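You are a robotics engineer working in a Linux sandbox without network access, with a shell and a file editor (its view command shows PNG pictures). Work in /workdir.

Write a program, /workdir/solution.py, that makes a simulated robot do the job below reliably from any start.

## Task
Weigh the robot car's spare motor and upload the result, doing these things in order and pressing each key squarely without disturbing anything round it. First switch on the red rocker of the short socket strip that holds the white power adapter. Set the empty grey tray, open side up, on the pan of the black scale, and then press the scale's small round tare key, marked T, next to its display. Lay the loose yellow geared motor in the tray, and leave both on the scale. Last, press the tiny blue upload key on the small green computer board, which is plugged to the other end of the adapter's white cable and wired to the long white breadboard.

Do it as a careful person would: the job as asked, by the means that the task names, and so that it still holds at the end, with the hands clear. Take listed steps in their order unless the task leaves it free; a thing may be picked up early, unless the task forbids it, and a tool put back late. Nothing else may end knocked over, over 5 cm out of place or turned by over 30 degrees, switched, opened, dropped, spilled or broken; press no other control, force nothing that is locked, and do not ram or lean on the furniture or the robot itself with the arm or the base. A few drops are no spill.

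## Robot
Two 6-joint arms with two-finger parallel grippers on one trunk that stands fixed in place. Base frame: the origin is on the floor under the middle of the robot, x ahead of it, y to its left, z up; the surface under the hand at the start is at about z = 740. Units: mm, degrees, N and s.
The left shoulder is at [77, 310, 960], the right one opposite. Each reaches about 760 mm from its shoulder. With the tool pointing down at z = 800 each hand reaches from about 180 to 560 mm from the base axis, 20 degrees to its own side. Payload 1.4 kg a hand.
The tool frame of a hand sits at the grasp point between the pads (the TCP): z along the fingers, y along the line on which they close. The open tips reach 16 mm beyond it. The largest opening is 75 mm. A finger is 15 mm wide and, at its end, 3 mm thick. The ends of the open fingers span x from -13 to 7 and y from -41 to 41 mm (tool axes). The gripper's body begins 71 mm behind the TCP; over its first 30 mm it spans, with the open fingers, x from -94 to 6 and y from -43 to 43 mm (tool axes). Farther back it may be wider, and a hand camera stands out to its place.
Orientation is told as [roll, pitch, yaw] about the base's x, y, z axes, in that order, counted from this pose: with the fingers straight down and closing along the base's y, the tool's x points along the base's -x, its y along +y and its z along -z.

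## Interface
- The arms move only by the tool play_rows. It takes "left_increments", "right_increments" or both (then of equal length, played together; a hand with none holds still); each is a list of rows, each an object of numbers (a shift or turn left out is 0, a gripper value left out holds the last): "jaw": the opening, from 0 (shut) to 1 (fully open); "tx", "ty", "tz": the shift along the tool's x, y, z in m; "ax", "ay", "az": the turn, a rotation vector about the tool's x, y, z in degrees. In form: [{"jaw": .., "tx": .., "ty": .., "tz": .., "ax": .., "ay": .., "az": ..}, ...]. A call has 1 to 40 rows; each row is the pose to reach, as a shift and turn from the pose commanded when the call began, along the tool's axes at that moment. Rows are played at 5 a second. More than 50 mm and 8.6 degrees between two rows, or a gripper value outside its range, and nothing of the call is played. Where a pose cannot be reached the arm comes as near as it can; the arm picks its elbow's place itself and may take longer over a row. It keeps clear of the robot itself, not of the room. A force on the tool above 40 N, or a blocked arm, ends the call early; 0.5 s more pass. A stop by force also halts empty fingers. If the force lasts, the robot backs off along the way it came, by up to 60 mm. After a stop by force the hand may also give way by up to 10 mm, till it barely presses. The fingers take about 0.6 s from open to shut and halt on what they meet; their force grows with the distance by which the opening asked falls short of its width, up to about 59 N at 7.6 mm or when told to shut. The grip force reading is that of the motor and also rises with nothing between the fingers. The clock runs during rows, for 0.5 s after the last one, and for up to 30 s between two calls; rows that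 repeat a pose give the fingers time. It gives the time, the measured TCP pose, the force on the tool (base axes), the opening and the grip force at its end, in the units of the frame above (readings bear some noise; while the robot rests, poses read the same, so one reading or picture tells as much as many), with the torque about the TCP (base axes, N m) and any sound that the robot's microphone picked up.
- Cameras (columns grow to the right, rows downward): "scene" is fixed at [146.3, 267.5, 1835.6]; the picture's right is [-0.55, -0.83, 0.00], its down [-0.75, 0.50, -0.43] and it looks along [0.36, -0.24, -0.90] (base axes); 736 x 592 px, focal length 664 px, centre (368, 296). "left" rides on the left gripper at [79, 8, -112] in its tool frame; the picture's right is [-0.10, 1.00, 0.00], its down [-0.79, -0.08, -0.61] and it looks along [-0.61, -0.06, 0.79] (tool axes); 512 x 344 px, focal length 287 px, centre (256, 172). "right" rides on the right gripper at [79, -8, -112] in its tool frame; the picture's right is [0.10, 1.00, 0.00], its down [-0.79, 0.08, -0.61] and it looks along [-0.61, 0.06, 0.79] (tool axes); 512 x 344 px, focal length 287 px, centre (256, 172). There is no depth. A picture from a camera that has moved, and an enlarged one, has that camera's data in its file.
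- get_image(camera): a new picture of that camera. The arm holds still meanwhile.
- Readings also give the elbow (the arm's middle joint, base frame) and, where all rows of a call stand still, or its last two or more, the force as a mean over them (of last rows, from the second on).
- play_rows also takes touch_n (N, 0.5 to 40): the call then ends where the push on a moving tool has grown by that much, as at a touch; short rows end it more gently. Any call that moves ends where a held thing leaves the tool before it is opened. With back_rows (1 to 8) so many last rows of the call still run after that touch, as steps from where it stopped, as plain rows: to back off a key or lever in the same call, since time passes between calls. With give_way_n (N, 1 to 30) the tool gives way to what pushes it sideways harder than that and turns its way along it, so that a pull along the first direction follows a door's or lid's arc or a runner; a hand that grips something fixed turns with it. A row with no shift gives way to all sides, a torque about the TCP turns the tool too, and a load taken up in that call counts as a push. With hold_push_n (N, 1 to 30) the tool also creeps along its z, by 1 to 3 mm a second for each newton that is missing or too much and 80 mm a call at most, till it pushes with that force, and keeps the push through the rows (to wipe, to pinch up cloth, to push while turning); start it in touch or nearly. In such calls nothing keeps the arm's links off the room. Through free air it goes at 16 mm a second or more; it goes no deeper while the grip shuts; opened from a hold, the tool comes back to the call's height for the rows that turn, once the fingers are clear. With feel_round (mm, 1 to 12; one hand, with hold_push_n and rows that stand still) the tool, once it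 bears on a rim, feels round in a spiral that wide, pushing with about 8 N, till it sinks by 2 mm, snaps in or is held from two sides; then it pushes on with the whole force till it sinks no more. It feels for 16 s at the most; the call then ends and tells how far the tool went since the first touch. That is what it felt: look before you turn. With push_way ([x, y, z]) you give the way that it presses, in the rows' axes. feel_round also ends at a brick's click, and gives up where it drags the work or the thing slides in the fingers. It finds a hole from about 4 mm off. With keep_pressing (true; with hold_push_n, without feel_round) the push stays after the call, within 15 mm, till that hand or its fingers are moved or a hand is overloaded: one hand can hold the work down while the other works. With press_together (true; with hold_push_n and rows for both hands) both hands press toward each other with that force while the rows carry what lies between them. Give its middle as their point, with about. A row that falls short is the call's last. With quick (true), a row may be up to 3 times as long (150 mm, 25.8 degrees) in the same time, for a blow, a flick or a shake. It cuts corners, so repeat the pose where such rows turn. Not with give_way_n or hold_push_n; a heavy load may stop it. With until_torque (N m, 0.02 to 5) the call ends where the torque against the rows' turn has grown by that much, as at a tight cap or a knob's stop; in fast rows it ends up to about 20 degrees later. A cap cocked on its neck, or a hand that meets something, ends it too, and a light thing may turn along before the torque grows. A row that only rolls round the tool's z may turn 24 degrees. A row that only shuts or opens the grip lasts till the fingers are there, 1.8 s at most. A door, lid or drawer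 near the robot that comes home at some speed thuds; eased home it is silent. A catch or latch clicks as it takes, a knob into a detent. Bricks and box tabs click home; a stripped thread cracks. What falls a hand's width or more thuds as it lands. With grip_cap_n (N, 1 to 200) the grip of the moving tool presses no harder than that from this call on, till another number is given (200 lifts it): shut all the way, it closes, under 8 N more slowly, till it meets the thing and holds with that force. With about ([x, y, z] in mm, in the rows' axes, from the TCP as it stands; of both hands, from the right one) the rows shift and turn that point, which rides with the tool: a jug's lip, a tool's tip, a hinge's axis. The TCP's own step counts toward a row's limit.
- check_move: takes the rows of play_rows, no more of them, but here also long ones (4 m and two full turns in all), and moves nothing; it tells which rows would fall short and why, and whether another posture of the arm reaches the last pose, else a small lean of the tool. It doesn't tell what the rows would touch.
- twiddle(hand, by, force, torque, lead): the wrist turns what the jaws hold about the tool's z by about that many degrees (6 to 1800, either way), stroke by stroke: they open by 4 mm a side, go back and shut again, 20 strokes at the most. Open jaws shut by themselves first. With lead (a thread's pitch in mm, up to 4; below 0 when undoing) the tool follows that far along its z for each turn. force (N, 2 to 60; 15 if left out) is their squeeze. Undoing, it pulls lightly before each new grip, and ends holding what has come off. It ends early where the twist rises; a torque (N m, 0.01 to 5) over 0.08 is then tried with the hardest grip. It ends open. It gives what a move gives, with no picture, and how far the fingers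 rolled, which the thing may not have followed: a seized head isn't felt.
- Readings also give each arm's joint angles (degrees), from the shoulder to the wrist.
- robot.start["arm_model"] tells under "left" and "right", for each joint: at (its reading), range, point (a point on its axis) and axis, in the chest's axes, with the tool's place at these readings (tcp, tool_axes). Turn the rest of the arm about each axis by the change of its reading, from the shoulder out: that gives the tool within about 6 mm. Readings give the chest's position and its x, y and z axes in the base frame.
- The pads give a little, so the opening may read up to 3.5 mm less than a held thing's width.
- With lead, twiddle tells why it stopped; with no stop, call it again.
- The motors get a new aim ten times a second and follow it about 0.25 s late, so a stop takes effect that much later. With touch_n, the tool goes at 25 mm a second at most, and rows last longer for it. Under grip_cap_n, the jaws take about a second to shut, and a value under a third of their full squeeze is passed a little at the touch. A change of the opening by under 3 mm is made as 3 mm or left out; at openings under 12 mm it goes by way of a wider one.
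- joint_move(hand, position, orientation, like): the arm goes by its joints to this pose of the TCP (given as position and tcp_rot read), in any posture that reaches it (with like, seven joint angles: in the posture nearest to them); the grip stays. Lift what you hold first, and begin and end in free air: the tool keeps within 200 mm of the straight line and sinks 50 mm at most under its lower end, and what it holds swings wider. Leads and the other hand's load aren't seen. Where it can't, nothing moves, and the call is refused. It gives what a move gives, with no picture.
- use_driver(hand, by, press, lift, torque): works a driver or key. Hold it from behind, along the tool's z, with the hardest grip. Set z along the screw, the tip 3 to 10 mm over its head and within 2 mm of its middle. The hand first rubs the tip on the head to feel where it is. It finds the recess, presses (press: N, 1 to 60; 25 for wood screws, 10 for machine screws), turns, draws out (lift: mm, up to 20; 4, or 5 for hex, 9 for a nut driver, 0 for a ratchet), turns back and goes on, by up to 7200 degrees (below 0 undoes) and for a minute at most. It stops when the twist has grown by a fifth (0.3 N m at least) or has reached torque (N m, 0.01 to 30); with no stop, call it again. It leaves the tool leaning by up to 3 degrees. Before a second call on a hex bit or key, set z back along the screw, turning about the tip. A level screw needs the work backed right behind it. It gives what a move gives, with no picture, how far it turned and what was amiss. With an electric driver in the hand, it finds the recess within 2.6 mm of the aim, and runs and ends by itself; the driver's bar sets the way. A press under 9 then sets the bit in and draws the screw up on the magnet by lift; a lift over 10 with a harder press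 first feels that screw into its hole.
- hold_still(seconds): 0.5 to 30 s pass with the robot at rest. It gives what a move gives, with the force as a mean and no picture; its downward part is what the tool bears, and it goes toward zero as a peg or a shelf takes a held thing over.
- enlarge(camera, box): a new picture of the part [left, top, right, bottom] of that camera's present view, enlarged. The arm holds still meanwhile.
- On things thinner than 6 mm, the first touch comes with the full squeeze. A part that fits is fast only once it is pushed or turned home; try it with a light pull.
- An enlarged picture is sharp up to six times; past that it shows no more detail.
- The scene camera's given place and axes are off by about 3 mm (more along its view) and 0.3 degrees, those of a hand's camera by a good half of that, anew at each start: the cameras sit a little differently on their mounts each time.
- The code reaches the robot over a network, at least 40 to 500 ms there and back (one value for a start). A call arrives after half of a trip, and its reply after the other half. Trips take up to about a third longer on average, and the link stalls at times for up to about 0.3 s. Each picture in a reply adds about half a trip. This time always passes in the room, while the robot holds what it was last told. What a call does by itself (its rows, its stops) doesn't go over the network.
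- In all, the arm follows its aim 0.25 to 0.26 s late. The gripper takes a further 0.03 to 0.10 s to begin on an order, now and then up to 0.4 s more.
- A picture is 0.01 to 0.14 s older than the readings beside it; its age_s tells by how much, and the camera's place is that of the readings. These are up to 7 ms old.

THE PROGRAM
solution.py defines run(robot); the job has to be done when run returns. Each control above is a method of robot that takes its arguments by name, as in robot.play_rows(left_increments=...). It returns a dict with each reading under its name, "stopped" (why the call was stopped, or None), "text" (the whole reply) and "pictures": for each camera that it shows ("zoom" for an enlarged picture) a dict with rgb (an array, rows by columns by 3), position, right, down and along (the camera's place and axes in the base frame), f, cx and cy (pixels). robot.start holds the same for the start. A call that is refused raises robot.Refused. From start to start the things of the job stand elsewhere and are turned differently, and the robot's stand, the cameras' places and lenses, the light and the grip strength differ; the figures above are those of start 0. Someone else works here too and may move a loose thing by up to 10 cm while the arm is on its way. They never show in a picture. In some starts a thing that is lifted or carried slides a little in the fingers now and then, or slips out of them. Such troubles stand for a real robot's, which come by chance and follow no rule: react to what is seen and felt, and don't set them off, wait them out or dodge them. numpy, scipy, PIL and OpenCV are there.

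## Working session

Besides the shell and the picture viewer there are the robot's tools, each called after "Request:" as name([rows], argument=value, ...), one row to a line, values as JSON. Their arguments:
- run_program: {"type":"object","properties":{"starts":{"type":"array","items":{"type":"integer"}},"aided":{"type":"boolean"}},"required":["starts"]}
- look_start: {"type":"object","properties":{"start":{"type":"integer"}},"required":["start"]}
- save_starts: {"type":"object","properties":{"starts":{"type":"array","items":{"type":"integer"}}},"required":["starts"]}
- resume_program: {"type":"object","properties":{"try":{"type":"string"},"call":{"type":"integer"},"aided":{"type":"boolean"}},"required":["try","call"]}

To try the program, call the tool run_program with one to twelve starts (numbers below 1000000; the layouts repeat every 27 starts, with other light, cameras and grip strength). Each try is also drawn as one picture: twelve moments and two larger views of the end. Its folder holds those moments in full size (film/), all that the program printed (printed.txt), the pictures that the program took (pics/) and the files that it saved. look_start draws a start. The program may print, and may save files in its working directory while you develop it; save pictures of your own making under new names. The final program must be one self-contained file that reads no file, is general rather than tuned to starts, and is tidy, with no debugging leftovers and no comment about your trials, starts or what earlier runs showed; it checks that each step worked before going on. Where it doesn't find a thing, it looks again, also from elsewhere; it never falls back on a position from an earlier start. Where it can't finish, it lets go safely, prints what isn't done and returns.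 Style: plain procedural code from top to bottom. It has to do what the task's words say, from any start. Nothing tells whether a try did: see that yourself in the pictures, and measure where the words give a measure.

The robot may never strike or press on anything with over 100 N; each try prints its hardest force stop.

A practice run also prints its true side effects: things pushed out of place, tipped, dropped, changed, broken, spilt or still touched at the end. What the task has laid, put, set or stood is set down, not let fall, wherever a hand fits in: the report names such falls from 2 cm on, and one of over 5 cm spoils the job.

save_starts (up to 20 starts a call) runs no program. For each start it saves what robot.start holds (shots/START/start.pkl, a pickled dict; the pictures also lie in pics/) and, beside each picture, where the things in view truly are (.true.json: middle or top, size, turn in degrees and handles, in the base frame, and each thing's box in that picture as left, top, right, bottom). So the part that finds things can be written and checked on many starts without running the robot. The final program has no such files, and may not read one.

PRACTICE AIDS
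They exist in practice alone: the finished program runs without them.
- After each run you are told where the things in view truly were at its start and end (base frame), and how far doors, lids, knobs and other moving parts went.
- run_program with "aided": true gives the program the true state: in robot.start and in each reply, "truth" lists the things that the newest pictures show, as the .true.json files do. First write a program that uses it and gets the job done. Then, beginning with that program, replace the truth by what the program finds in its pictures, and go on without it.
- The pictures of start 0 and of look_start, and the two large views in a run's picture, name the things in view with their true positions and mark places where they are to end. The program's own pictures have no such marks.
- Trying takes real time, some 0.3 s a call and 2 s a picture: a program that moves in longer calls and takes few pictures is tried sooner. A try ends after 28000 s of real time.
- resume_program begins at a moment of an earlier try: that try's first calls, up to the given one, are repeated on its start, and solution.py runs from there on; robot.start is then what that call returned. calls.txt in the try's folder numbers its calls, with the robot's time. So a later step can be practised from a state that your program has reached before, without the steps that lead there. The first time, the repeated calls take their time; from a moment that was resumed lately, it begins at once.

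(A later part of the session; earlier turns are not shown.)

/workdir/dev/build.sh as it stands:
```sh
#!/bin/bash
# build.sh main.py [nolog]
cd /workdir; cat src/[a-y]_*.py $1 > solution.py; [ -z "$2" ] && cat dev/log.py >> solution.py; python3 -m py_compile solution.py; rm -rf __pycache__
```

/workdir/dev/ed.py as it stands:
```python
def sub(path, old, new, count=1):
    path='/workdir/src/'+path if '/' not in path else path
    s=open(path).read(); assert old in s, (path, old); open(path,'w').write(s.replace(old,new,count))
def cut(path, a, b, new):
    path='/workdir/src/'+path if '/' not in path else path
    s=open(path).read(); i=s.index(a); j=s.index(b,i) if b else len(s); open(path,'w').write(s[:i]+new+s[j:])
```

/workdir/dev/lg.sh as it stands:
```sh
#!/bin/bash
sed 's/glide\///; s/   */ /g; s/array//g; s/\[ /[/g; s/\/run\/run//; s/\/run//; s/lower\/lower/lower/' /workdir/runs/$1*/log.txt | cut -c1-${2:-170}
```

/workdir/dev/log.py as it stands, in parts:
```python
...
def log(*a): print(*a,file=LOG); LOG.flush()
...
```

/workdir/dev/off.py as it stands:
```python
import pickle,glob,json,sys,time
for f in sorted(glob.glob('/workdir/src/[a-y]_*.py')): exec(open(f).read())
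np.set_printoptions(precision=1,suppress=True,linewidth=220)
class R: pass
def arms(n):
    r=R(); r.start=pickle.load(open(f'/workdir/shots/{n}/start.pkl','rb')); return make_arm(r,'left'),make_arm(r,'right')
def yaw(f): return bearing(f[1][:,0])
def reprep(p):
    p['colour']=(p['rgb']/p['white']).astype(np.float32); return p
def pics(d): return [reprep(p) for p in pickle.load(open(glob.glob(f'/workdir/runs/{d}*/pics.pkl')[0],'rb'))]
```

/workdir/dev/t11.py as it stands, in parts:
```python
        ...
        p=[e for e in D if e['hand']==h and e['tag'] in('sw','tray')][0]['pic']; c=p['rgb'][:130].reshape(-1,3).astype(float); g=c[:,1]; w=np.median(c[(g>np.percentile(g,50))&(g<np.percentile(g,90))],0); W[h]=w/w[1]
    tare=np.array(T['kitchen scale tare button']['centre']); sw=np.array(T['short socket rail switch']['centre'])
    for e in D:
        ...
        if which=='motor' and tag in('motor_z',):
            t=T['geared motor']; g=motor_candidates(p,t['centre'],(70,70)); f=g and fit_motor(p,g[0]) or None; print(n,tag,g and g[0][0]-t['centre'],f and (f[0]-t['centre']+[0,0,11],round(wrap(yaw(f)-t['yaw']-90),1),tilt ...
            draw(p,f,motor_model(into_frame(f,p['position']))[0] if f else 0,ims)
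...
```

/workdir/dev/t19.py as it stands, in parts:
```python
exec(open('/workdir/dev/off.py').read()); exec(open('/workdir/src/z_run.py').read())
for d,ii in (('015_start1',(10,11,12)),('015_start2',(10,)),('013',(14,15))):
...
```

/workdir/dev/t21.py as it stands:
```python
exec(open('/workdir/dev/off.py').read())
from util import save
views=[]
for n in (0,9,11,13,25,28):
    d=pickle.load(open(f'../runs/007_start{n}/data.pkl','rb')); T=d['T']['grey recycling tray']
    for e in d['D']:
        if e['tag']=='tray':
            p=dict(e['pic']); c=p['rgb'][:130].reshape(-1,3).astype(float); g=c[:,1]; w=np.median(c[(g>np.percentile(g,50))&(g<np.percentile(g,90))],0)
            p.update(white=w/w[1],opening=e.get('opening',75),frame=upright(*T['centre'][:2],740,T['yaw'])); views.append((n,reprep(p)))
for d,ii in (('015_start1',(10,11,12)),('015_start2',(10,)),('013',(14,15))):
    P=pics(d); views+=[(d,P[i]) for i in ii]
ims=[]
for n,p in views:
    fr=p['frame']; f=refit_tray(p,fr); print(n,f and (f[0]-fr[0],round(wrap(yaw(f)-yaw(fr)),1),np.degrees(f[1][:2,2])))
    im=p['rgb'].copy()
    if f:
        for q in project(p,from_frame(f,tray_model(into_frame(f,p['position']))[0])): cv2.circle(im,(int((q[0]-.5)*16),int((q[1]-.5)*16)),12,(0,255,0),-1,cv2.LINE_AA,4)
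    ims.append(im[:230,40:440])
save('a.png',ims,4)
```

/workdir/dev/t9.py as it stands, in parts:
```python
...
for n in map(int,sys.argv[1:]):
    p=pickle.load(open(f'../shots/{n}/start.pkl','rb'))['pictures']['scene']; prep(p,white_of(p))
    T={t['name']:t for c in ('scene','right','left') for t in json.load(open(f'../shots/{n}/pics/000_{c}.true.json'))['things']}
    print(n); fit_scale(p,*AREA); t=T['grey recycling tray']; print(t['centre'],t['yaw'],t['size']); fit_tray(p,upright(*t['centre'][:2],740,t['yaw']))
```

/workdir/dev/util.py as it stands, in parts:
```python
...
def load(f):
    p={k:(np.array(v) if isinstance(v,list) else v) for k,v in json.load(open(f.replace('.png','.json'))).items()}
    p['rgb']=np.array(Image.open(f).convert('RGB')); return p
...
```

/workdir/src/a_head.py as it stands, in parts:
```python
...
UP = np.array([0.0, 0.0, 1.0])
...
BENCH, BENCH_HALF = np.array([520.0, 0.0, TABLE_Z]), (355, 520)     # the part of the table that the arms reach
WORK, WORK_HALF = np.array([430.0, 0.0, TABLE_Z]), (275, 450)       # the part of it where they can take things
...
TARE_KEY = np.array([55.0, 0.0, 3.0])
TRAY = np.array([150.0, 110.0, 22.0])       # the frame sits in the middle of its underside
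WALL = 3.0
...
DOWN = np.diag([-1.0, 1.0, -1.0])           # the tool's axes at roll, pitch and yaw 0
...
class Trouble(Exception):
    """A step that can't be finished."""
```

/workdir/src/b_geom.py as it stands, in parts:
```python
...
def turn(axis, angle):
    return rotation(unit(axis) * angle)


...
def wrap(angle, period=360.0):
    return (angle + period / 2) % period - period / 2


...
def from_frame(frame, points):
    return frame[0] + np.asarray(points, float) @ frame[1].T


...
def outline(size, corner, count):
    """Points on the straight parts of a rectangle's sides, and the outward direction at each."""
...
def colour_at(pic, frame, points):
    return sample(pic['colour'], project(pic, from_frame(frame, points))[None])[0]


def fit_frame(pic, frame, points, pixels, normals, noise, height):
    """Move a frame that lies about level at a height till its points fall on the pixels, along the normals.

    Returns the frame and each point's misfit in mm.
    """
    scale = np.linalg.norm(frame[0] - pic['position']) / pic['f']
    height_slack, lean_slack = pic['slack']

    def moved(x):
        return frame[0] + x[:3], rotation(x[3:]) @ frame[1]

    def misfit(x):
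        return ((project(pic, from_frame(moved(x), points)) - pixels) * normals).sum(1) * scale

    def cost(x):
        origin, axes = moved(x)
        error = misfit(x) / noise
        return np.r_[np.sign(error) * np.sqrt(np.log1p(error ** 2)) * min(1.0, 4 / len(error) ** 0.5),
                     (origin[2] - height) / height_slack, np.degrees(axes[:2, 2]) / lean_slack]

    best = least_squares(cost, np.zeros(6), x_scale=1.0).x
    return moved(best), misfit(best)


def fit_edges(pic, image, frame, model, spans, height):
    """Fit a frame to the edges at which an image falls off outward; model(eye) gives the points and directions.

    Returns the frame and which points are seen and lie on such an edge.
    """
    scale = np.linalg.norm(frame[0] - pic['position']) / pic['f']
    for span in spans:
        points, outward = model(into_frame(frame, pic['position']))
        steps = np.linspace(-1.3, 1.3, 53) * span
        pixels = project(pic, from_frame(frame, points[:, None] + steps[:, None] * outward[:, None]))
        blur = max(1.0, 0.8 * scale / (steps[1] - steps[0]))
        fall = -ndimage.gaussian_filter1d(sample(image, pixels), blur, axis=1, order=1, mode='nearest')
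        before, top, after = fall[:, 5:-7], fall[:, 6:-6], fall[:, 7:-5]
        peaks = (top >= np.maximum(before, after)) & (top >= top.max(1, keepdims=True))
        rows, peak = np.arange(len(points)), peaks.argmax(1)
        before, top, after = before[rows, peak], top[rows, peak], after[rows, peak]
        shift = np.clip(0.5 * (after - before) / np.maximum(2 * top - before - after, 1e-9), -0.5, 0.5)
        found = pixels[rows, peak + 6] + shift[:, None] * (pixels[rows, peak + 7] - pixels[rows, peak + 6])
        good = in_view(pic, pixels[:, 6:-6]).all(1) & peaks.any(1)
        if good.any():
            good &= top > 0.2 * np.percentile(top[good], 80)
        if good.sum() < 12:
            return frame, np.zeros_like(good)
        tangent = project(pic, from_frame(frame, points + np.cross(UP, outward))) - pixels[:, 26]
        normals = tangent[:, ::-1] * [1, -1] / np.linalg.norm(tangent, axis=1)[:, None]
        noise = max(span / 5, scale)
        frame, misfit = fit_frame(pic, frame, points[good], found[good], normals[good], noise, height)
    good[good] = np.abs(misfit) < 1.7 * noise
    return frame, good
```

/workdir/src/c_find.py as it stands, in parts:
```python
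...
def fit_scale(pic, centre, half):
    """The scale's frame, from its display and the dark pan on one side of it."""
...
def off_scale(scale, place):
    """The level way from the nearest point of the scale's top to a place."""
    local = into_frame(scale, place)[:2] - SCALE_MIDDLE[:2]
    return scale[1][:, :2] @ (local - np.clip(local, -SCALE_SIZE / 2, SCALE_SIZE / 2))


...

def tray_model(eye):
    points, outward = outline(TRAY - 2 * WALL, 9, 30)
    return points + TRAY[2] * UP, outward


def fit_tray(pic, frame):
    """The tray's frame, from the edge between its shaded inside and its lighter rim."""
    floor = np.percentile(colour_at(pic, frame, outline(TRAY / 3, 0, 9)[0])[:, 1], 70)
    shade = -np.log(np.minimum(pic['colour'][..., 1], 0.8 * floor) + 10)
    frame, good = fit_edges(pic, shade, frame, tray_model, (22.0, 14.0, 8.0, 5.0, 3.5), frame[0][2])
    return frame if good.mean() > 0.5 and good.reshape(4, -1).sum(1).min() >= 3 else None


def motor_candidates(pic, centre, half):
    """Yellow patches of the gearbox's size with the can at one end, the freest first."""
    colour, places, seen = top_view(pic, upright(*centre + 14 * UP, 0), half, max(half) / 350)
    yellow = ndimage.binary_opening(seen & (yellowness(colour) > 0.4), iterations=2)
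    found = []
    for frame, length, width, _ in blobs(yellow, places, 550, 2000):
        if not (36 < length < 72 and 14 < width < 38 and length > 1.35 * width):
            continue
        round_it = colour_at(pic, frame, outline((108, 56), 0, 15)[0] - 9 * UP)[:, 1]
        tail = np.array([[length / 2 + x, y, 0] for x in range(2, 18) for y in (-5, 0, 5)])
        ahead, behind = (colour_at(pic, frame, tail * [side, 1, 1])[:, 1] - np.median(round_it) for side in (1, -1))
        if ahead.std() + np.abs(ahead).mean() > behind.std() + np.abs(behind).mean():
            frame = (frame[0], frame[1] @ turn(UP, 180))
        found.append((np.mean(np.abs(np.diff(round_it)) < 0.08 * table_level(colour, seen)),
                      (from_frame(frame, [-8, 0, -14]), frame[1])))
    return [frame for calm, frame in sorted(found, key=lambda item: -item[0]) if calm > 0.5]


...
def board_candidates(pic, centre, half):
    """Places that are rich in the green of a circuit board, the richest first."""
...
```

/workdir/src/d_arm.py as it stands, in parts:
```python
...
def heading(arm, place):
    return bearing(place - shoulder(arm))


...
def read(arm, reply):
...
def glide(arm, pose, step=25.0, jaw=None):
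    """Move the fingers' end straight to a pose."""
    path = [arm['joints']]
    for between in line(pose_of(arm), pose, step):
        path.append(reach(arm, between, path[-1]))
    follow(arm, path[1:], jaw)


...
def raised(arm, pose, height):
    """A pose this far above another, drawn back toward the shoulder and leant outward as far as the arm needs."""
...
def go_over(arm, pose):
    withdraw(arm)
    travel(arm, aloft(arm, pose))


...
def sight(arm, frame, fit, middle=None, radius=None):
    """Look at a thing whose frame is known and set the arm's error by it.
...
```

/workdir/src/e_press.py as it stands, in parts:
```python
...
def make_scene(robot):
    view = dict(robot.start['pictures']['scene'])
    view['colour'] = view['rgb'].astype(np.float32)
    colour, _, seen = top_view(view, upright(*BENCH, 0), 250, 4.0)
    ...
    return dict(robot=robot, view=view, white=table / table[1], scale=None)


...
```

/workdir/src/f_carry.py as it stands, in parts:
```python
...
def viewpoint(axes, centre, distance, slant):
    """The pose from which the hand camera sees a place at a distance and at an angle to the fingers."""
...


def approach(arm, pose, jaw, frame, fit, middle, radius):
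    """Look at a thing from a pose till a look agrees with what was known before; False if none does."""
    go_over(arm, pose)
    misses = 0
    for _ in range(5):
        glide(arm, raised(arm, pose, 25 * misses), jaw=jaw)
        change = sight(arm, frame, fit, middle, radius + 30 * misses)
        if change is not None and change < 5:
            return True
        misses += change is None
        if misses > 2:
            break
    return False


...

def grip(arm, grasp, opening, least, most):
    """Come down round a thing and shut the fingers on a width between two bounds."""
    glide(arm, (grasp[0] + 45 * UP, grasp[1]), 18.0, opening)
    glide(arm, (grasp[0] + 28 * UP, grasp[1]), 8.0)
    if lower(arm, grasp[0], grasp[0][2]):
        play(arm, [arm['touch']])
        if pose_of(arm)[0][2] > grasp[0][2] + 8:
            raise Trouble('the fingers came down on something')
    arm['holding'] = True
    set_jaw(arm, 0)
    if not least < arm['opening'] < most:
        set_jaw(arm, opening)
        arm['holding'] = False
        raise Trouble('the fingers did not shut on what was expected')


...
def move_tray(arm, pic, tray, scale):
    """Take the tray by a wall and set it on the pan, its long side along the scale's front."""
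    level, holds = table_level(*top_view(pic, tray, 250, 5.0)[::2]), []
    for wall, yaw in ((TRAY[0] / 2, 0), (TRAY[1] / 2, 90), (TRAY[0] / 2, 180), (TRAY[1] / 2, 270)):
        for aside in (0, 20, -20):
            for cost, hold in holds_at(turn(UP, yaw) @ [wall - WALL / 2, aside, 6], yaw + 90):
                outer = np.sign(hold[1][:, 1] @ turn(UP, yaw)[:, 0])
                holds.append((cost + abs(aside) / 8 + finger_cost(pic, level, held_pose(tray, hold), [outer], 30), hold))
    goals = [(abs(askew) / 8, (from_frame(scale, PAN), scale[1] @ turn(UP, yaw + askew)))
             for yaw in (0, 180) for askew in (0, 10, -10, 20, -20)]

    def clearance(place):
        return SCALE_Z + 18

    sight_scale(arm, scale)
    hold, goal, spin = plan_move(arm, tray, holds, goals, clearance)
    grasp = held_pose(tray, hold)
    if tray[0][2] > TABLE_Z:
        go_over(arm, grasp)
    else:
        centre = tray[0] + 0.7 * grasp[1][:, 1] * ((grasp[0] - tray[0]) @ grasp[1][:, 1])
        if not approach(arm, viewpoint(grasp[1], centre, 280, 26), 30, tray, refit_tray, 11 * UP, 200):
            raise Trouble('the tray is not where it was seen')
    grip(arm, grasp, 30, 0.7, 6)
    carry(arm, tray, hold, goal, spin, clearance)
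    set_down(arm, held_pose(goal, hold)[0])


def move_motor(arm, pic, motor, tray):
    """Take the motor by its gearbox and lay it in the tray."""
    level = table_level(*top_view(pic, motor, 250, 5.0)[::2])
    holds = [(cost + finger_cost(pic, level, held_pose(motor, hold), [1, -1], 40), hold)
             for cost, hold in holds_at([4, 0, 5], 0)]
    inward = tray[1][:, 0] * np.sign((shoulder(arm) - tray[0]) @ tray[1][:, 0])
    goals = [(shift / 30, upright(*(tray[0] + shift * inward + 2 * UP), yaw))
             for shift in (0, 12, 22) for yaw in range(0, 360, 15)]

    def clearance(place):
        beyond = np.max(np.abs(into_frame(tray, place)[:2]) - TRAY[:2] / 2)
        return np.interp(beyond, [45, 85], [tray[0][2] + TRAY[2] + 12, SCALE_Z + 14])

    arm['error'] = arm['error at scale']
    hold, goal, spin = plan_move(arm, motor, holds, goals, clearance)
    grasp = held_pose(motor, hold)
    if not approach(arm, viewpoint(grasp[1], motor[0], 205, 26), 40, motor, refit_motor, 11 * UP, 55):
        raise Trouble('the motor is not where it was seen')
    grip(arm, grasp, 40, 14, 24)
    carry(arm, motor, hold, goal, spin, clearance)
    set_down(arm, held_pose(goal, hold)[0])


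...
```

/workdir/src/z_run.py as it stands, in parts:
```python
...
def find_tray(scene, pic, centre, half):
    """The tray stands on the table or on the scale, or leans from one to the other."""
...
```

View /workdir/dev/a.png

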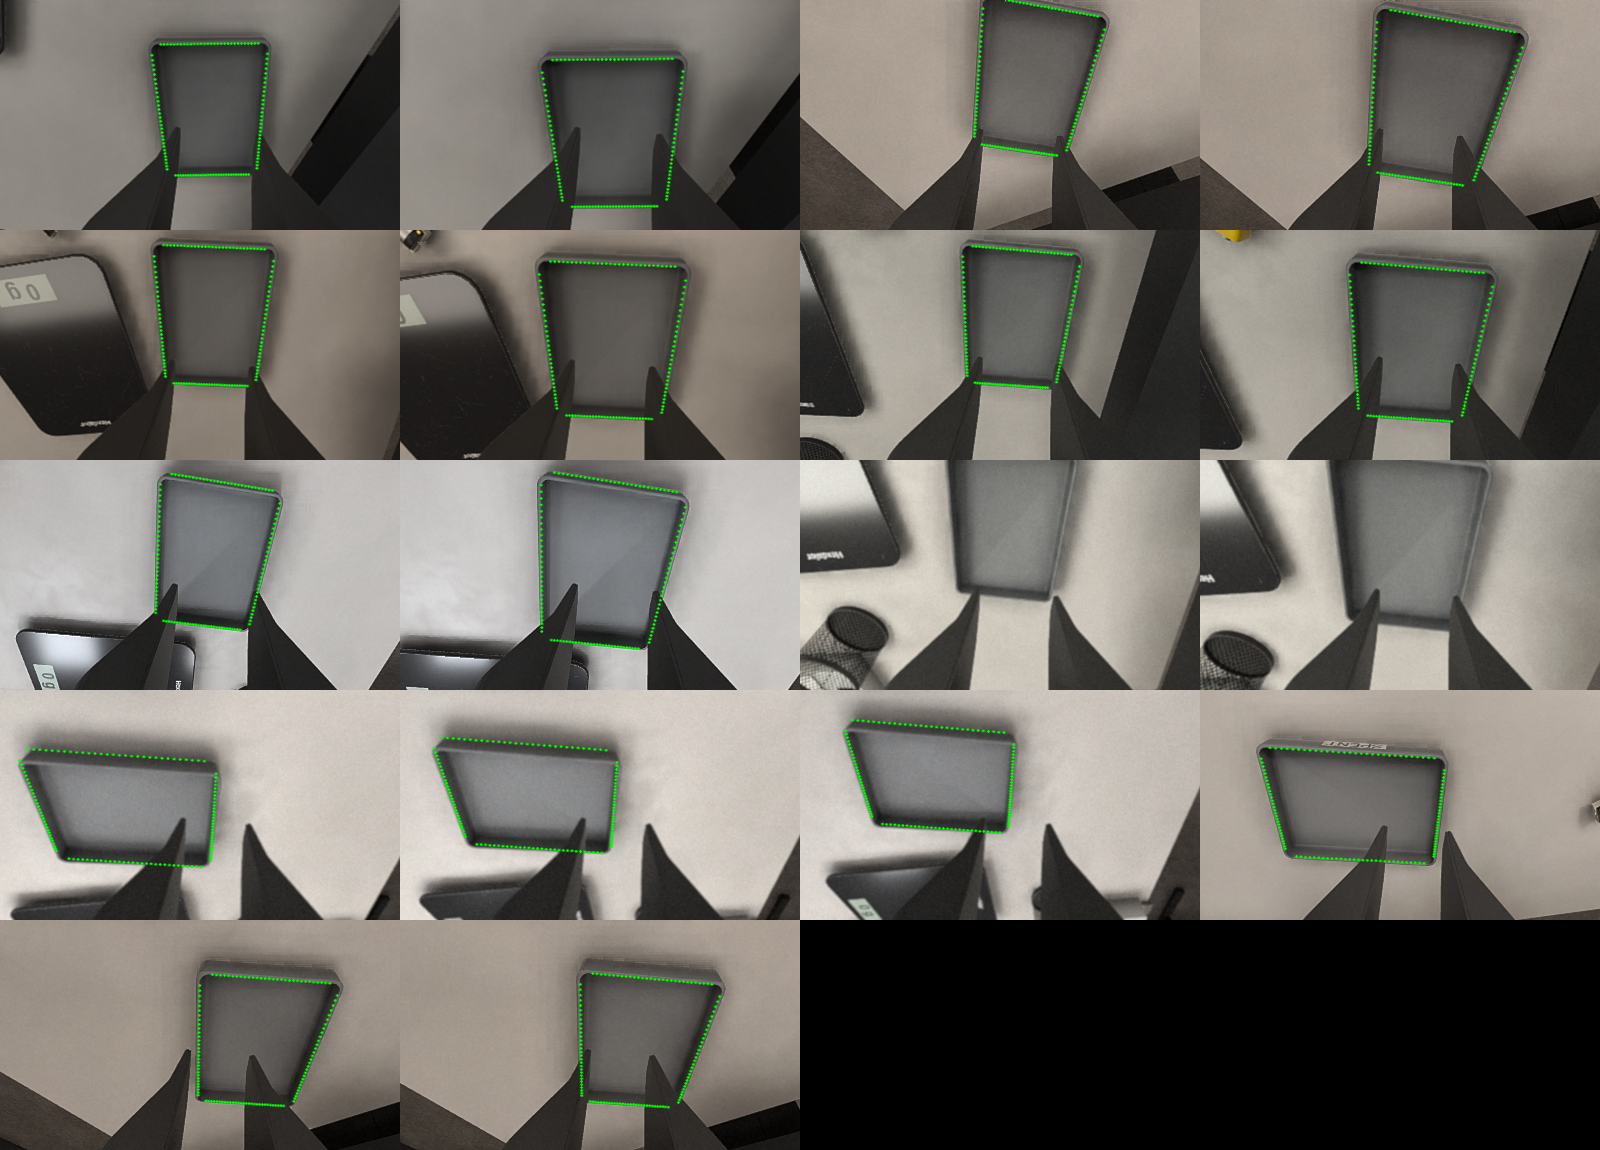

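```bash
cd /workdir; python3 - <<'EOF'
exec(open('/workdir/dev/ed.py').read())
cut('c_find.py','def tray_model','def motor_candidates','''def tray_model(eye):
    points, outward = outline(TRAY - WALL, 9, 30)
    return points + TRAY[2] * UP, outward


def fit_tray(pic, frame):
    """The tray's frame, from its rim: a line that is lighter than the shaded walls."""
    floor = np.percentile(colour_at(pic, frame, outline(TRAY / 3, 0, 9)[0])[:, 1], 70)
    light = cv2.GaussianBlur(np.log(np.minimum(pic['colour'][..., 1], 0.9 * floor) + 10), (0, 0), 0.9)
    frame, good = fit_edges(pic, light, frame, tray_model, (22.0, 14.0, 8.0, 5.0, 3.5), frame[0][2], order=2)
    return frame if good.mean() > 0.5 and good.reshape(4, -1).sum(1).min() >= 3 else None


''')
cut('b_geom.py','def fit_edges','    scale = np.linalg.norm(frame[0] - pic[\'position\']) / pic[\'f\']\n    for span','''def fit_edges(pic, image, frame, model, spans, height, order=1):
    """Fit a frame to the edges at which an image falls off outward (order 1), or to its light lines (order 2).

    model(eye) gives the points and their outward directions; they are sought within ever smaller spans.
    Returns the frame and which points are seen and lie on such an edge.
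    """
''')
sub('b_geom.py',"order=1, mode='nearest'","order=order, mode='nearest', truncate=6")
EOF
cd dev; python3 t21.py
```

```text
0 (array([-5.6, 15.7,  4. ]), np.float64(6.2), array([ 0.7, -2.4]))
0 (array([-5.8, 14.1,  3.2]), np.float64(6.4), array([ 0.9, -2.4]))
9 None
9 None
11 (array([-0.1, -5.8, -2.4]), np.float64(3.8), array([1.2, 0.9]))
11 (array([ 2.1, -4.3, -3. ]), np.float64(3.8), array([1.3, 1. ]))
13 (array([-2.3,  1.2, -3.7]), np.float64(1.3), array([ 0.4, -0.1]))
13 (array([-1.7,  1.4, -4.1]), np.float64(1.2), array([ 0.3, -0.1]))
25 (array([ 0.4, -2.9,  0.1]), np.float64(-2.8), array([-0.8,  0.7]))
25 (array([-0.6, -1.4, -1.3]), np.float64(-2.8), array([-1. ,  0.8]))
28 None
28 None
015_start1 (array([  7.2, -21.1,   8.6]), np.float64(-1.0), array([-1.6,  4.1]))
015_start1 (array([  7.5, -22.4,   9.3]), np.float64(-0.9), array([-1.5,  3.8]))
015_start1 (array([  8.2, -24.7,   9.9]), np.float64(-0.7), array([-1.4,  3.7]))
015_start2 (array([-3.2, -1.3, -1.5]), np.float64(2.3), array([0.2, 0. ]))
013 (array([-10.9,  -9.3,  -0.3]), np.float64(2.2), array([ 1.9, -0.3]))
013 (array([-1. , -0.7,  0.9]), np.float64(0.7), array([ 1.7, -0.2]))
```

View /workdir/dev/a.png

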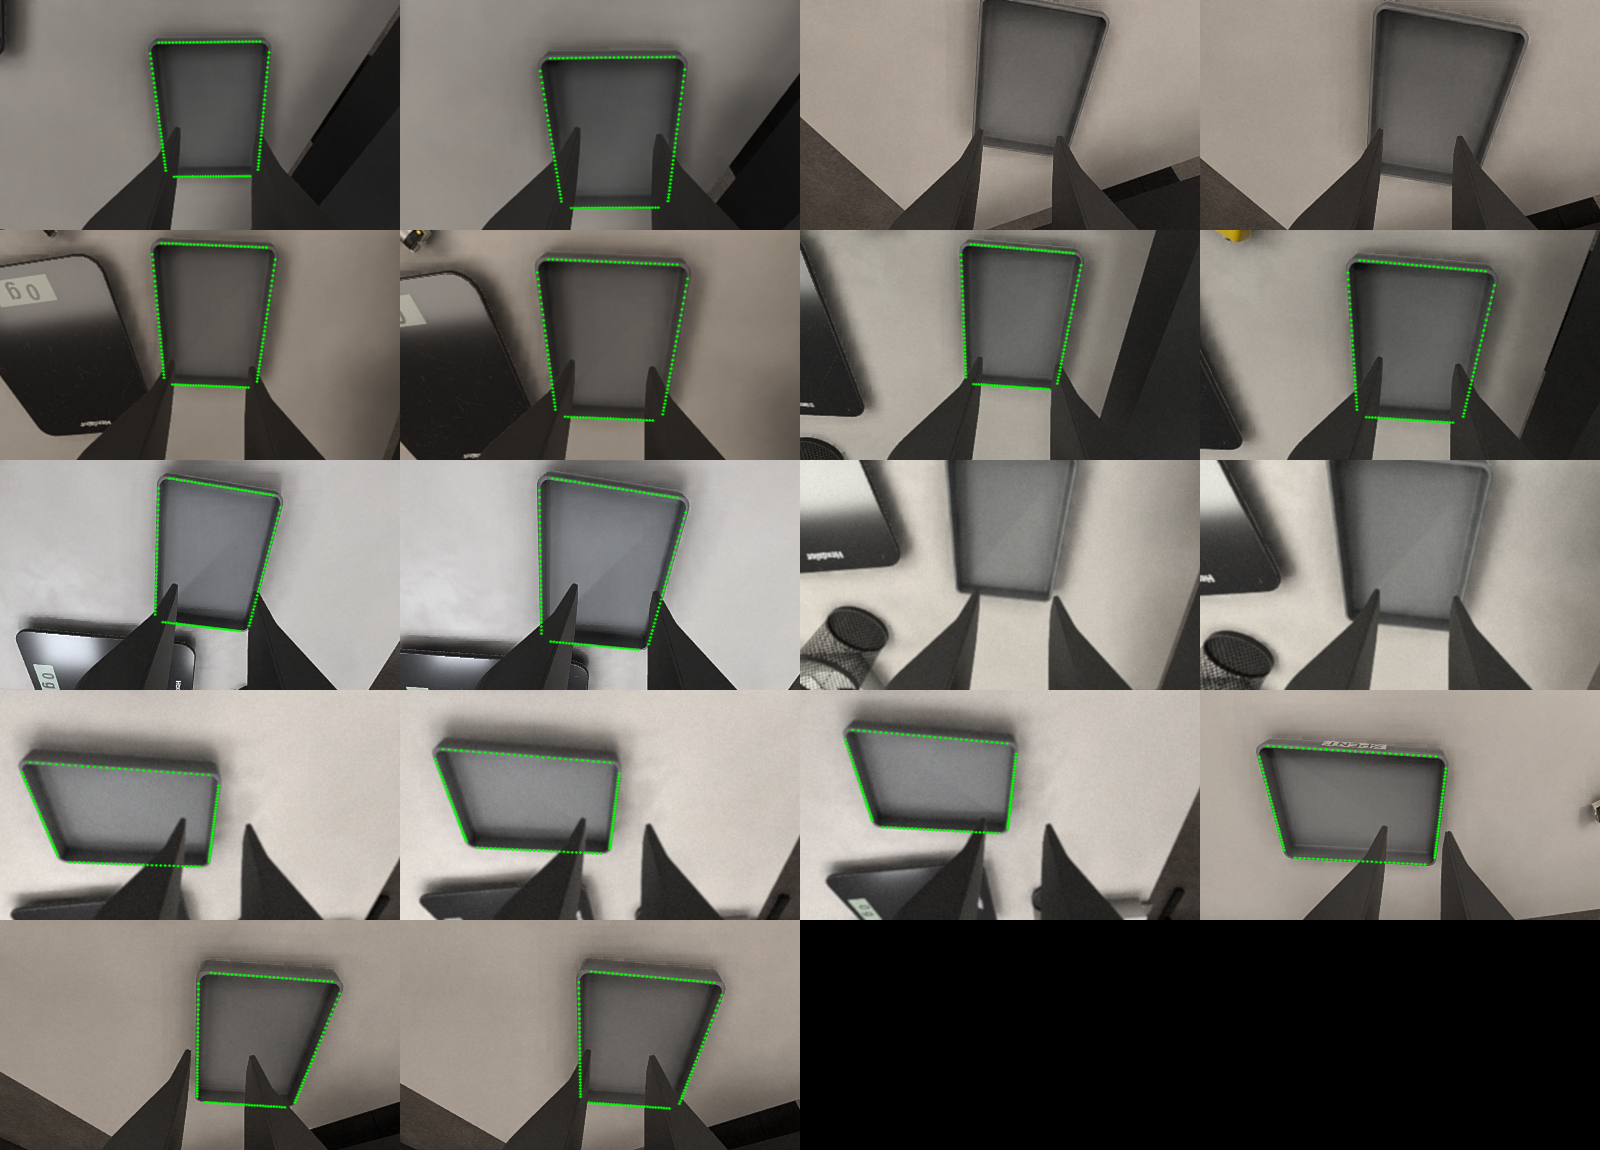

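```bash
cd /workdir; python3 - <<'EOF'
exec(open('/workdir/dev/ed.py').read())
cut('f_carry.py','def approach','def grip','''def approach(arm, view, jaw, frame, fit, middle, radius):
    """Look at a thing from a viewpoint, or from farther back, till a look agrees with what was known before."""
    axes, centre, distance, slant = view
    go_over(arm, viewpoint(*view))
    misses = 0
    for _ in range(5):
        glide(arm, raised(arm, viewpoint(axes, centre, distance + 35 * misses, slant), 0), jaw=jaw)
        change = sight(arm, frame, fit, middle, radius + 30 * misses)
        if change is not None and change < 5:
            return True
        misses += change is None
        if misses > 2:
            break
    return False


def sight_scale(arm, scale):
    """Set the arm's error near the pan by a look at the display."""
    axes = turn(UP, heading(arm, scale[0]) + 70) @ DOWN
    if not approach(arm, (axes, scale[0], 215, 18), 0, scale, refit_scale, np.zeros(3), 55):
        raise Trouble('the %s hand camera did not find the scale\\'s display' % arm['hand'])
    arm['error at scale'] = arm['error']


''')
sub('f_carry.py',"viewpoint(grasp[1], centre, 280, 26), 30","(grasp[1], centre, 290, 27), 30")
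sub('f_carry.py',"viewpoint(grasp[1], motor[0], 205, 26), 40","(grasp[1], motor[0], 205, 26), 40")
EOF
cd dev; cat > t8.py <<'EOF'
exec(open('/workdir/dev/off.py').read()); exec(open('/workdir/src/z_run.py').read())
for n in map(int,sys.argv[1:]):
    r=R(); r.start=pickle.load(open(f'../shots/{n}/start.pkl','rb')); scene=make_scene(r); p=dict(scene['view'],white=scene['white'],slack=(.1,.1),owner=scene); reprep(p)
    T={t['name']:t for c in ('scene','right','left') for t in json.load(open(f'../shots/{n}/pics/000_{c}.true.json'))['things']}
    s=fit_scale(p,BENCH,BENCH_HALF)
    if s is None: print(n,'no scale'); continue
    off=(from_frame(s,TARE_KEY)-T['kitchen scale tare button']['centre'])[:2] if 'kitchen scale tare button' in T else 0
    scene.update(scale=s,bare=p); tr=find_tray(scene,p,WORK,WORK_HALF); m=motor_candidates(p,WORK,WORK_HALF)
    e=lambda f,k,a,per:'%s %d'%(((f[0]-T[k]['centre'])[:2]-off).round(),wrap(yaw(f)-T[k]['yaw']-a,per)) if k in T else '?'
    b=[c for c in board_candidates(p,BENCH,BENCH_HALF) if off_scale(s,c).any()]
    bi=[i for i,c in enumerate(b) if np.linalg.norm((c-from_frame(s,[161,-137,0]))[:2])<55]
    print(n,'tray',tr and e(tr,'grey recycling tray',0,180),'motor',len(m),m and e(m[0],'geared motor',90,360),'board',bi[:1])
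EOF
(python3 t8.py $(seq 0 2 38) > /tmp/o1 &  python3 t8.py $(seq 1 2 39) > /tmp/o2; wait); paste /tmp/o1 /tmp/o2; cd ..; dev/build.sh src/z_run.py
```

```text
0 tray [-2.  0.] 0 motor 1 [1. 0.] 0 board [0]	1 tray [-1.  2.] 1 motor 1 [-1.  0.] 1 board [0]
2 tray [-3.  1.] -2 motor 1 [ 1. -2.] -7 board [0]	3 tray [-3. -0.] -2 motor 1 [-1.  0.] 2 board [0]
4 tray [-1.  0.] 0 motor 1 [-0.  1.] 0 board [0]	5 tray [-3.  2.] 0 motor 1 [-1. -1.] 0 board [0]
6 tray [-2.  1.] -2 motor 1 [-1.  0.] 3 board [0]	7 tray [-4.  2.] 1 motor 1 [-0. -2.] 1 board [0]
8 tray [-1. -0.] 1 motor 1 [ 1. -1.] 2 board [0]	9 tray [-1.  1.] -2 motor 1 [-2.  2.] -3 board [0]
10 tray [-2.  2.] -2 motor 1 [-0.  1.] 0 board [0]	11 tray [-1.  1.] 0 motor 1 [ 1. -0.] 0 board [0]
12 tray [-5.  2.] 1 motor 1 [-1. -1.] 0 board [0]	13 tray [1. 2.] 0 motor 1 [-0.  1.] -1 board [0]
14 tray [-1.  3.] -1 motor 1 [-1. -1.] 1 board [0]	15 tray [-4. -0.] 0 motor 1 [-1. -2.] 2 board [0]
16 tray [ 1. -1.] -1 motor 0 [] board [0]	17 tray [-1.  1.] 1 motor 1 [-0.  0.] 11 board [0]
18 tray [-0.  2.] 1 motor 1 [-1.  1.] 0 board [0]	19 tray [-2.  2.] -1 motor 1 [-0.  0.] 0 board [0]
20 tray [-2.  2.] 1 motor 1 [-0. -2.] -5 board [0]	21 tray [ 1. -0.] -1 motor 1 [1. 2.] 1 board [0]
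22 tray [-3.  4.] -1 motor 1 [-1. -0.] -5 board [0]	23 tray [-2.  0.] 1 motor 1 [-1. -0.] -1 board [0]
24 tray [1. 2.] 0 motor 1 [ 3. -1.] -1 board [0]	25 tray [-2.  1.] 2 motor 1 [0. 1.] 2 board [0]
26 tray [-2.  1.] -2 motor 0 [] board [0]	27 tray [-2.  0.] 0 motor 1 [-1. -1.] 2 board [0]
28 tray [-4.  0.] 1 motor 1 [-1. -0.] 3 board [0]	29 tray [-2.  4.] 2 motor 1 [ 1. -1.] -1 board [0]
30 tray [-3. -1.] -2 motor 1 [-1. -2.] 0 board [0]	31 tray [-5. -1.] 0 motor 1 [0. 1.] -1 board [0]
32 tray [-1.  0.] 0 motor 1 [-0. -2.] -6 board [0]	33 tray [ 1. -1.] 2 motor 1 [-0.  0.] 3 board [0]
34 tray [3. 3.] 1 motor 1 [ 1. -1.] 0 board [0]	35 tray [-2.  1.] 1 motor 1 [ 1. -1.] 7 board [1]
36 tray [-2.  2.] 2 motor 1 [1. 1.] 1 board [0]	37 tray [-2.  1.] -2 motor 1 [1. 0.] -1 board [0]
38 tray [-2.  2.] 0 motor 1 [ 2. -2.] -4 board [0]	39 tray [-4.  1.] 1 motor 1 [ 0. -1.] 0 board [0]
```

Request:
run_program(starts=[1,3,16,26,28], aided=true)

```text
start 1: the program ran to its end; ended at 251 s after 202 calls; force stops 0; side effects: none; picture: runs/016_start1/film.png
truly, at the start (base frame, mm): short socket rail switch middle [619.0, 235.0, 784.0], turned to -12.0 degrees (shut -12.0, open 12.0); grey recycling tray middle [339.0, 14.0, 751.0], turned 79.0 degrees; kitchen scale pan top [540.0, -52.0, 758.0], turned 0.0 degrees; kitchen scale tare button middle [595.0, -156.0, 759.0], slid to -0.0 (shut 0.0, open 2.0); geared motor middle [301.0, -195.0, 751.0], turned -19.0 degrees; grey recycling tray floor top [339.0, 14.0, 742.0], turned 79.0 degrees; kitchen scale middle [540.0, -70.0, 749.0], turned 0.0 degrees; marker pen middle [430.0, -340.0, 749.0], turned -70.0 degrees
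truly, at the end (base frame, mm): short socket rail switch middle [621.0, 235.0, 784.0], turned to 12.0 degrees (shut -12.0, open 12.0); grey recycling tray middle [538.0, -59.0, 769.0], turned -179.0 degrees; kitchen scale pan top [540.0, -52.0, 758.0], turned 0.0 degrees; kitchen scale tare button middle [595.0, -156.0, 759.0], slid to -0.0 (shut 0.0, open 2.0); geared motor middle [506.0, -57.0, 773.0], turned 45.0 degrees; grey recycling tray floor top [538.0, -59.0, 760.0], turned -179.0 degrees; pliers middle [427.0, -520.0, 748.0], turned -98.0 degrees; marker pen middle [430.0, -340.0, 749.0], turned -70.0 degrees; insulating tape middle [490.0, -690.0, 749.0], turned -90.0 degrees; empty tape core middle [435.0, -755.0, 749.0], turned -90.0 degrees
truly, parts that move: short socket rail switch turns from -12 (shut) to 12 (open) degrees: -12 at the start, -12 to 12 on the way, 12 at the end; kitchen scale tare button slides from 0 (shut) to 2 (open) mm: -0 at the start, -0 to 2 on the way, -0 at the end; upload button slides from 0 (shut) to 1 (open) mm: -0 at the start, -0 to -0 on the way, -0 at the end
The motor is weighed and the result uploaded.

start 3: the program ran to its end; ended at 167 s after 142 calls; force stops 0; side effects: none; picture: runs/016_start3/film.png
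truly, at the start (base frame, mm): short socket rail switch middle [619.0, 285.0, 784.0], turned to -12.0 degrees (shut -12.0, open 12.0); grey recycling tray middle [364.0, -58.0, 751.0], turned 110.0 degrees; kitchen scale pan top [540.0, -2.0, 758.0], turned 0.0 degrees; kitchen scale tare button middle [595.0, -106.0, 759.0], slid to -0.0 (shut 0.0, open 2.0); geared motor middle [260.0, -75.0, 751.0], turned -8.0 degrees; grey recycling tray floor top [364.0, -58.0, 742.0], turned 110.0 degrees; marker pen middle [430.0, -290.0, 749.0], turned -70.0 degrees; kitchen scale middle [540.0, -20.0, 749.0], turned 0.0 degrees; pliers middle [427.0, -470.0, 748.0], turned -98.0 degrees
truly, at the end (base frame, mm): short socket rail switch middle [621.0, 285.0, 784.0], turned to 12.0 degrees (shut -12.0, open 12.0); grey recycling tray middle [540.0, -2.0, 769.0], turned 180.0 degrees; kitchen scale pan top [540.0, -2.0, 758.0], turned 0.0 degrees; kitchen scale tare button middle [595.0, -106.0, 759.0], slid to -0.0 (shut 0.0, open 2.0); geared motor middle [260.0, -75.0, 751.0], turned -8.0 degrees; grey recycling tray floor top [540.0, -2.0, 760.0], turned 180.0 degrees; kitchen scale middle [540.0, -20.0, 749.0], turned 0.0 degrees; jumper wire middle [702.0, -177.0, 781.0]; jumper wire middle [696.0, -189.0, 774.0]; computer power plug middle [651.0, -238.0, 744.0], turned -54.0 degrees; jumper wire middle [742.0, -194.0, 812.0]; jumper wire middle [736.0, -205.0, 802.0]; jumper wire middle [721.0, -223.0, 810.0]; white power cable middle [724.0, 3.0, 754.0]; jumper wire middle [755.0, -176.0, 815.0]; long breadboard middle [740.0, -205.0, 751.0], turned -54.0 degrees
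truly, parts that move: short socket rail switch turns from -12 (shut) to 12 (open) degrees: -12 at the start, -12 to 12 on the way, 12 at the end; kitchen scale tare button slides from 0 (shut) to 2 (open) mm: -0 at the start, -0 to 2 on the way, -0 at the end
Trouble: the fingers did not shut on what was expected
Trouble: a place is out of the right arm's reach
Trouble: a place is out of the right arm's reach
Trouble: a place is out of the right arm's reach
Trouble: a place is out of the right arm's reach
Trouble: a place is out of the right arm's reach
Trouble: a place is out of the right arm's reach
Trouble: a place is out of the right arm's reach
Trouble: a place is out of the right arm's reach
Not done: tare the scale; lay the motor in the tray; press the upload key

start 16: the program ran to its end; ended at 201 s after 148 calls; force stops 0; side effects: none; picture: runs/016_start16/film.png
truly, at the start (base frame, mm): short socket rail switch middle [619.0, 235.0, 784.0], turned to -12.0 degrees (shut -12.0, open 12.0); grey recycling tray middle [256.0, -37.0, 751.0], turned -91.0 degrees; kitchen scale pan top [540.0, -52.0, 758.0], turned 0.0 degrees; kitchen scale tare button middle [595.0, -156.0, 759.0], slid to -0.0 (shut 0.0, open 2.0); geared motor middle [224.0, -220.0, 751.0], turned -131.0 degrees; grey recycling tray floor top [256.0, -37.0, 742.0], turned -91.0 degrees; kitchen scale middle [540.0, -70.0, 749.0], turned 0.0 degrees; marker pen middle [430.0, -340.0, 749.0], turned -70.0 degrees
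truly, at the end (base frame, mm): short socket rail switch middle [621.0, 235.0, 784.0], turned to 12.0 degrees (shut -12.0, open 12.0); grey recycling tray middle [537.0, -51.0, 769.0], turned 179.0 degrees; kitchen scale pan top [540.0, -52.0, 758.0], turned 0.0 degrees; kitchen scale tare button middle [595.0, -156.0, 759.0], slid to -0.0 (shut 0.0, open 2.0); geared motor middle [224.0, -220.0, 751.0], turned -131.0 degrees; grey recycling tray floor top [537.0, -51.0, 760.0], turned 179.0 degrees; pliers middle [427.0, -520.0, 748.0], turned -98.0 degrees; marker pen middle [430.0, -340.0, 749.0], turned -70.0 degrees; insulating tape middle [490.0, -690.0, 749.0], turned -90.0 degrees; empty tape core middle [435.0, -755.0, 749.0], turned -90.0 degrees
truly, parts that move: short socket rail switch turns from -12 (shut) to 12 (open) degrees: -12 at the start, -12 to 12 on the way, 12 at the end; kitchen scale tare button slides from 0 (shut) to 2 (open) mm: -0 at the start, -0 to 1.9 on the way, -0 at the end
Trouble: a place is out of the left arm's reach
Trouble: the right arm has no way to take a thing to its place
Trouble: the right arm has no way to take a thing to its place
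Trouble: the right arm has no way to take a thing to its place
Trouble: the right arm has no way to take a thing to its place
Trouble: the right arm has no way to take a thing to its place
Trouble: the right arm has no way to take a thing to its place
Not done: lay the motor in the tray; press the upload key

start 26: the program ran to its end; ended at 232 s after 196 calls; force stops 0; side effects: none; picture: runs/016_start26/film.png
truly, at the start (base frame, mm): short socket rail switch middle [619.0, 235.0, 784.0], turned to -12.0 degrees (shut -12.0, open 12.0); grey recycling tray middle [347.0, -23.0, 751.0], turned -90.0 degrees; kitchen scale pan top [540.0, -52.0, 758.0], turned 0.0 degrees; kitchen scale tare button middle [595.0, -156.0, 759.0], slid to -0.0 (shut 0.0, open 2.0); geared motor middle [291.0, -150.0, 751.0], turned 156.0 degrees; grey recycling tray floor top [347.0, -23.0, 742.0], turned -90.0 degrees; kitchen scale middle [540.0, -70.0, 749.0], turned 0.0 degrees; marker pen middle [430.0, -340.0, 749.0], turned -70.0 degrees; pen pot middle [570.0, 140.0, 789.0], turned -90.0 degrees
truly, at the end (base frame, mm): short socket rail switch middle [621.0, 235.0, 784.0], turned to 12.0 degrees (shut -12.0, open 12.0); grey recycling tray middle [546.0, -56.0, 769.0], turned 0.0 degrees; kitchen scale pan top [540.0, -52.0, 758.0], turned 0.0 degrees; kitchen scale tare button middle [595.0, -156.0, 759.0], slid to -0.0 (shut 0.0, open 2.0); geared motor middle [529.0, -60.0, 773.0], turned -134.0 degrees; grey recycling tray floor top [546.0, -56.0, 760.0], turned 0.0 degrees; pliers middle [427.0, -520.0, 748.0], turned -98.0 degrees; marker pen middle [430.0, -340.0, 749.0], turned -70.0 degrees; insulating tape middle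 [490.0, -690.0, 749.0], turned -90.0 degrees; empty tape core middle [435.0, -755.0, 749.0], turned -90.0 degrees
truly, parts that move: short socket rail switch turns from -12 (shut) to 12 (open) degrees: -12 at the start, -12 to 12 on the way, 12 at the end; kitchen scale tare button slides from 0 (shut) to 2 (open) mm: -0 at the start, -0 to 1.9 on the way, -0 at the end; upload button slides from 0 (shut) to 1 (open) mm: -0 at the start, -0 to 1 on the way, -0 at the end
The motor is weighed and the result uploaded.

start 28: the program ran to its end; ended at 376 s after 288 calls; force stops 0; side effects: none; picture: runs/016_start28/film.png
truly, at the start (base frame, mm): short socket rail switch middle [619.0, 235.0, 784.0], turned to -12.0 degrees (shut -12.0, open 12.0); grey recycling tray middle [339.0, 14.0, 751.0], turned 79.0 degrees; kitchen scale pan top [540.0, -52.0, 758.0], turned 0.0 degrees; kitchen scale tare button middle [595.0, -156.0, 759.0], slid to -0.0 (shut 0.0, open 2.0); geared motor middle [301.0, -195.0, 751.0], turned -19.0 degrees; grey recycling tray floor top [339.0, 14.0, 742.0], turned 79.0 degrees; marker pen middle [430.0, -340.0, 749.0], turned -70.0 degrees; kitchen scale middle [540.0, -70.0, 749.0], turned 0.0 degrees
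truly, at the end (base frame, mm): short socket rail switch middle [621.0, 235.0, 784.0], turned to 12.0 degrees (shut -12.0, open 12.0); grey recycling tray middle [546.0, -57.0, 769.0], turned -179.0 degrees; kitchen scale pan top [540.0, -52.0, 758.0], turned 0.0 degrees; kitchen scale tare button middle [595.0, -156.0, 759.0], slid to -0.0 (shut 0.0, open 2.0); geared motor middle [514.0, -59.0, 773.0], turned 44.0 degrees; grey recycling tray floor top [546.0, -57.0, 760.0], turned -179.0 degrees; pliers middle [427.0, -520.0, 748.0], turned -98.0 degrees; marker pen middle [430.0, -340.0, 749.0], turned -70.0 degrees; insulating tape middle [490.0, -690.0, 749.0], turned -90.0 degrees; empty tape core middle [435.0, -755.0, 749.0], turned -90.0 degrees
truly, parts that move: short socket rail switch turns from -12 (shut) to 12 (open) degrees: -12 at the start, -12 to 12 on the way, 12 at the end; kitchen scale tare button slides from 0 (shut) to 2 (open) mm: -0 at the start, -0 to 2 on the way, -0 at the end; upload button slides from 0 (shut) to 1 (open) mm: -0 at the start, -0 to 0.8 on the way, -0 at the end
Trouble: the right hand camera got no steady sight of a key
The motor is weighed and the result uploaded.
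```

```bash
cd /workdir; dev/lg.sh 016_start1/ 150| awk '/FOUND computer/{f=1} f' | grep -v -E 'aim_at|withdraw|FOUND|travel'; echo; dev/lg.sh 016_start28 150| awk '/FOUND computer/{f=1} f' | grep -E 'sight|LOWERED|click|TROUB|pic' | tr '\n' ' ' | sed 's/error [^t]*//g'
```

```text
 pic 30  sight 20.4 tip rel [17.6 -0.2 104.9]  pic 31  sight 10.0 tip rel [5.4 5.4 32. ]  pic 32  sight 1.1 tip rel [27.5 8.7 58.9]  pic 33  sight 9.0 tip rel [15. 8. 54.7]  pic 34  sight 8.6 tip rel [28.1 10.2 46.5]  pic 35  sight 9.2 tip rel [11.7 9.8 47.9]  pic 36  sight 7.7 tip rel [30.6 10.4 48.8] TROUBLE the right hand camera got no steady sight of a key  scenepic 37  scenepic 38  scenepic 39  scenepic 40  pic 41  sight 10.7 tip rel [23.7 5.7 85.9]  pic 42  sight None tip rel [14.7 9.1 35.7]  pic 43  sight 3.5 tip rel [2.3 5.2 65.9]  pic 44  sight 11.3 tip rel [7.7 10.2 38.8]  pic 45  sight 2.9 tip rel [24.6 11.8 56. ]  pic 46  sight 1.9 tip rel [23.9 9. 49. ]  LOWERED True [4.9 -0.4 0.2]  pic 47  scenepic 48  scenepic 49  scenepic 50  scenepic 51  pic 52  sight 8.2 tip rel [31.2 5.6 83.3]  pic 53  sight None tip rel [15.3 8.7 35.1]  pic 54  sight 4.8 tip rel [4.1 5.2 66.7]  pic 55  sight 11.2 tip rel [15.2 8.6 60.5]  pic 56  sight 5.0 tip rel [22.5 9.5 44.6] 356.9 r swing/lower 1 [-0.1 0.5 5.5] lead [-0.08 -0.02 0.56 -0.05 0.39 -0.06] F [9.2 0.8 -2.1] o 0.0 heard: click 357.9 r swing/lower 1 [-0.7 -0.6 2.6] lead [-0.01 0.48 -1.38 1.07 0.42 -0.13] F [-3. 0.2 -0.1] o 0.0 heard: click 363.2 r swing/lower 2 [2.3 -0.4 0.5] lead [0. 1.93 -2. 2.14 -0.13 -0.06] F [-6.1 -1. 2.6] o 0.0 heard: click  LOWERED True [2.3 -0.4 0.5]  pic 57  scenepic 58  scenepic 59 sed: can't read /workdir/runs/016_start1/*/log.txt: No such file or directory
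```

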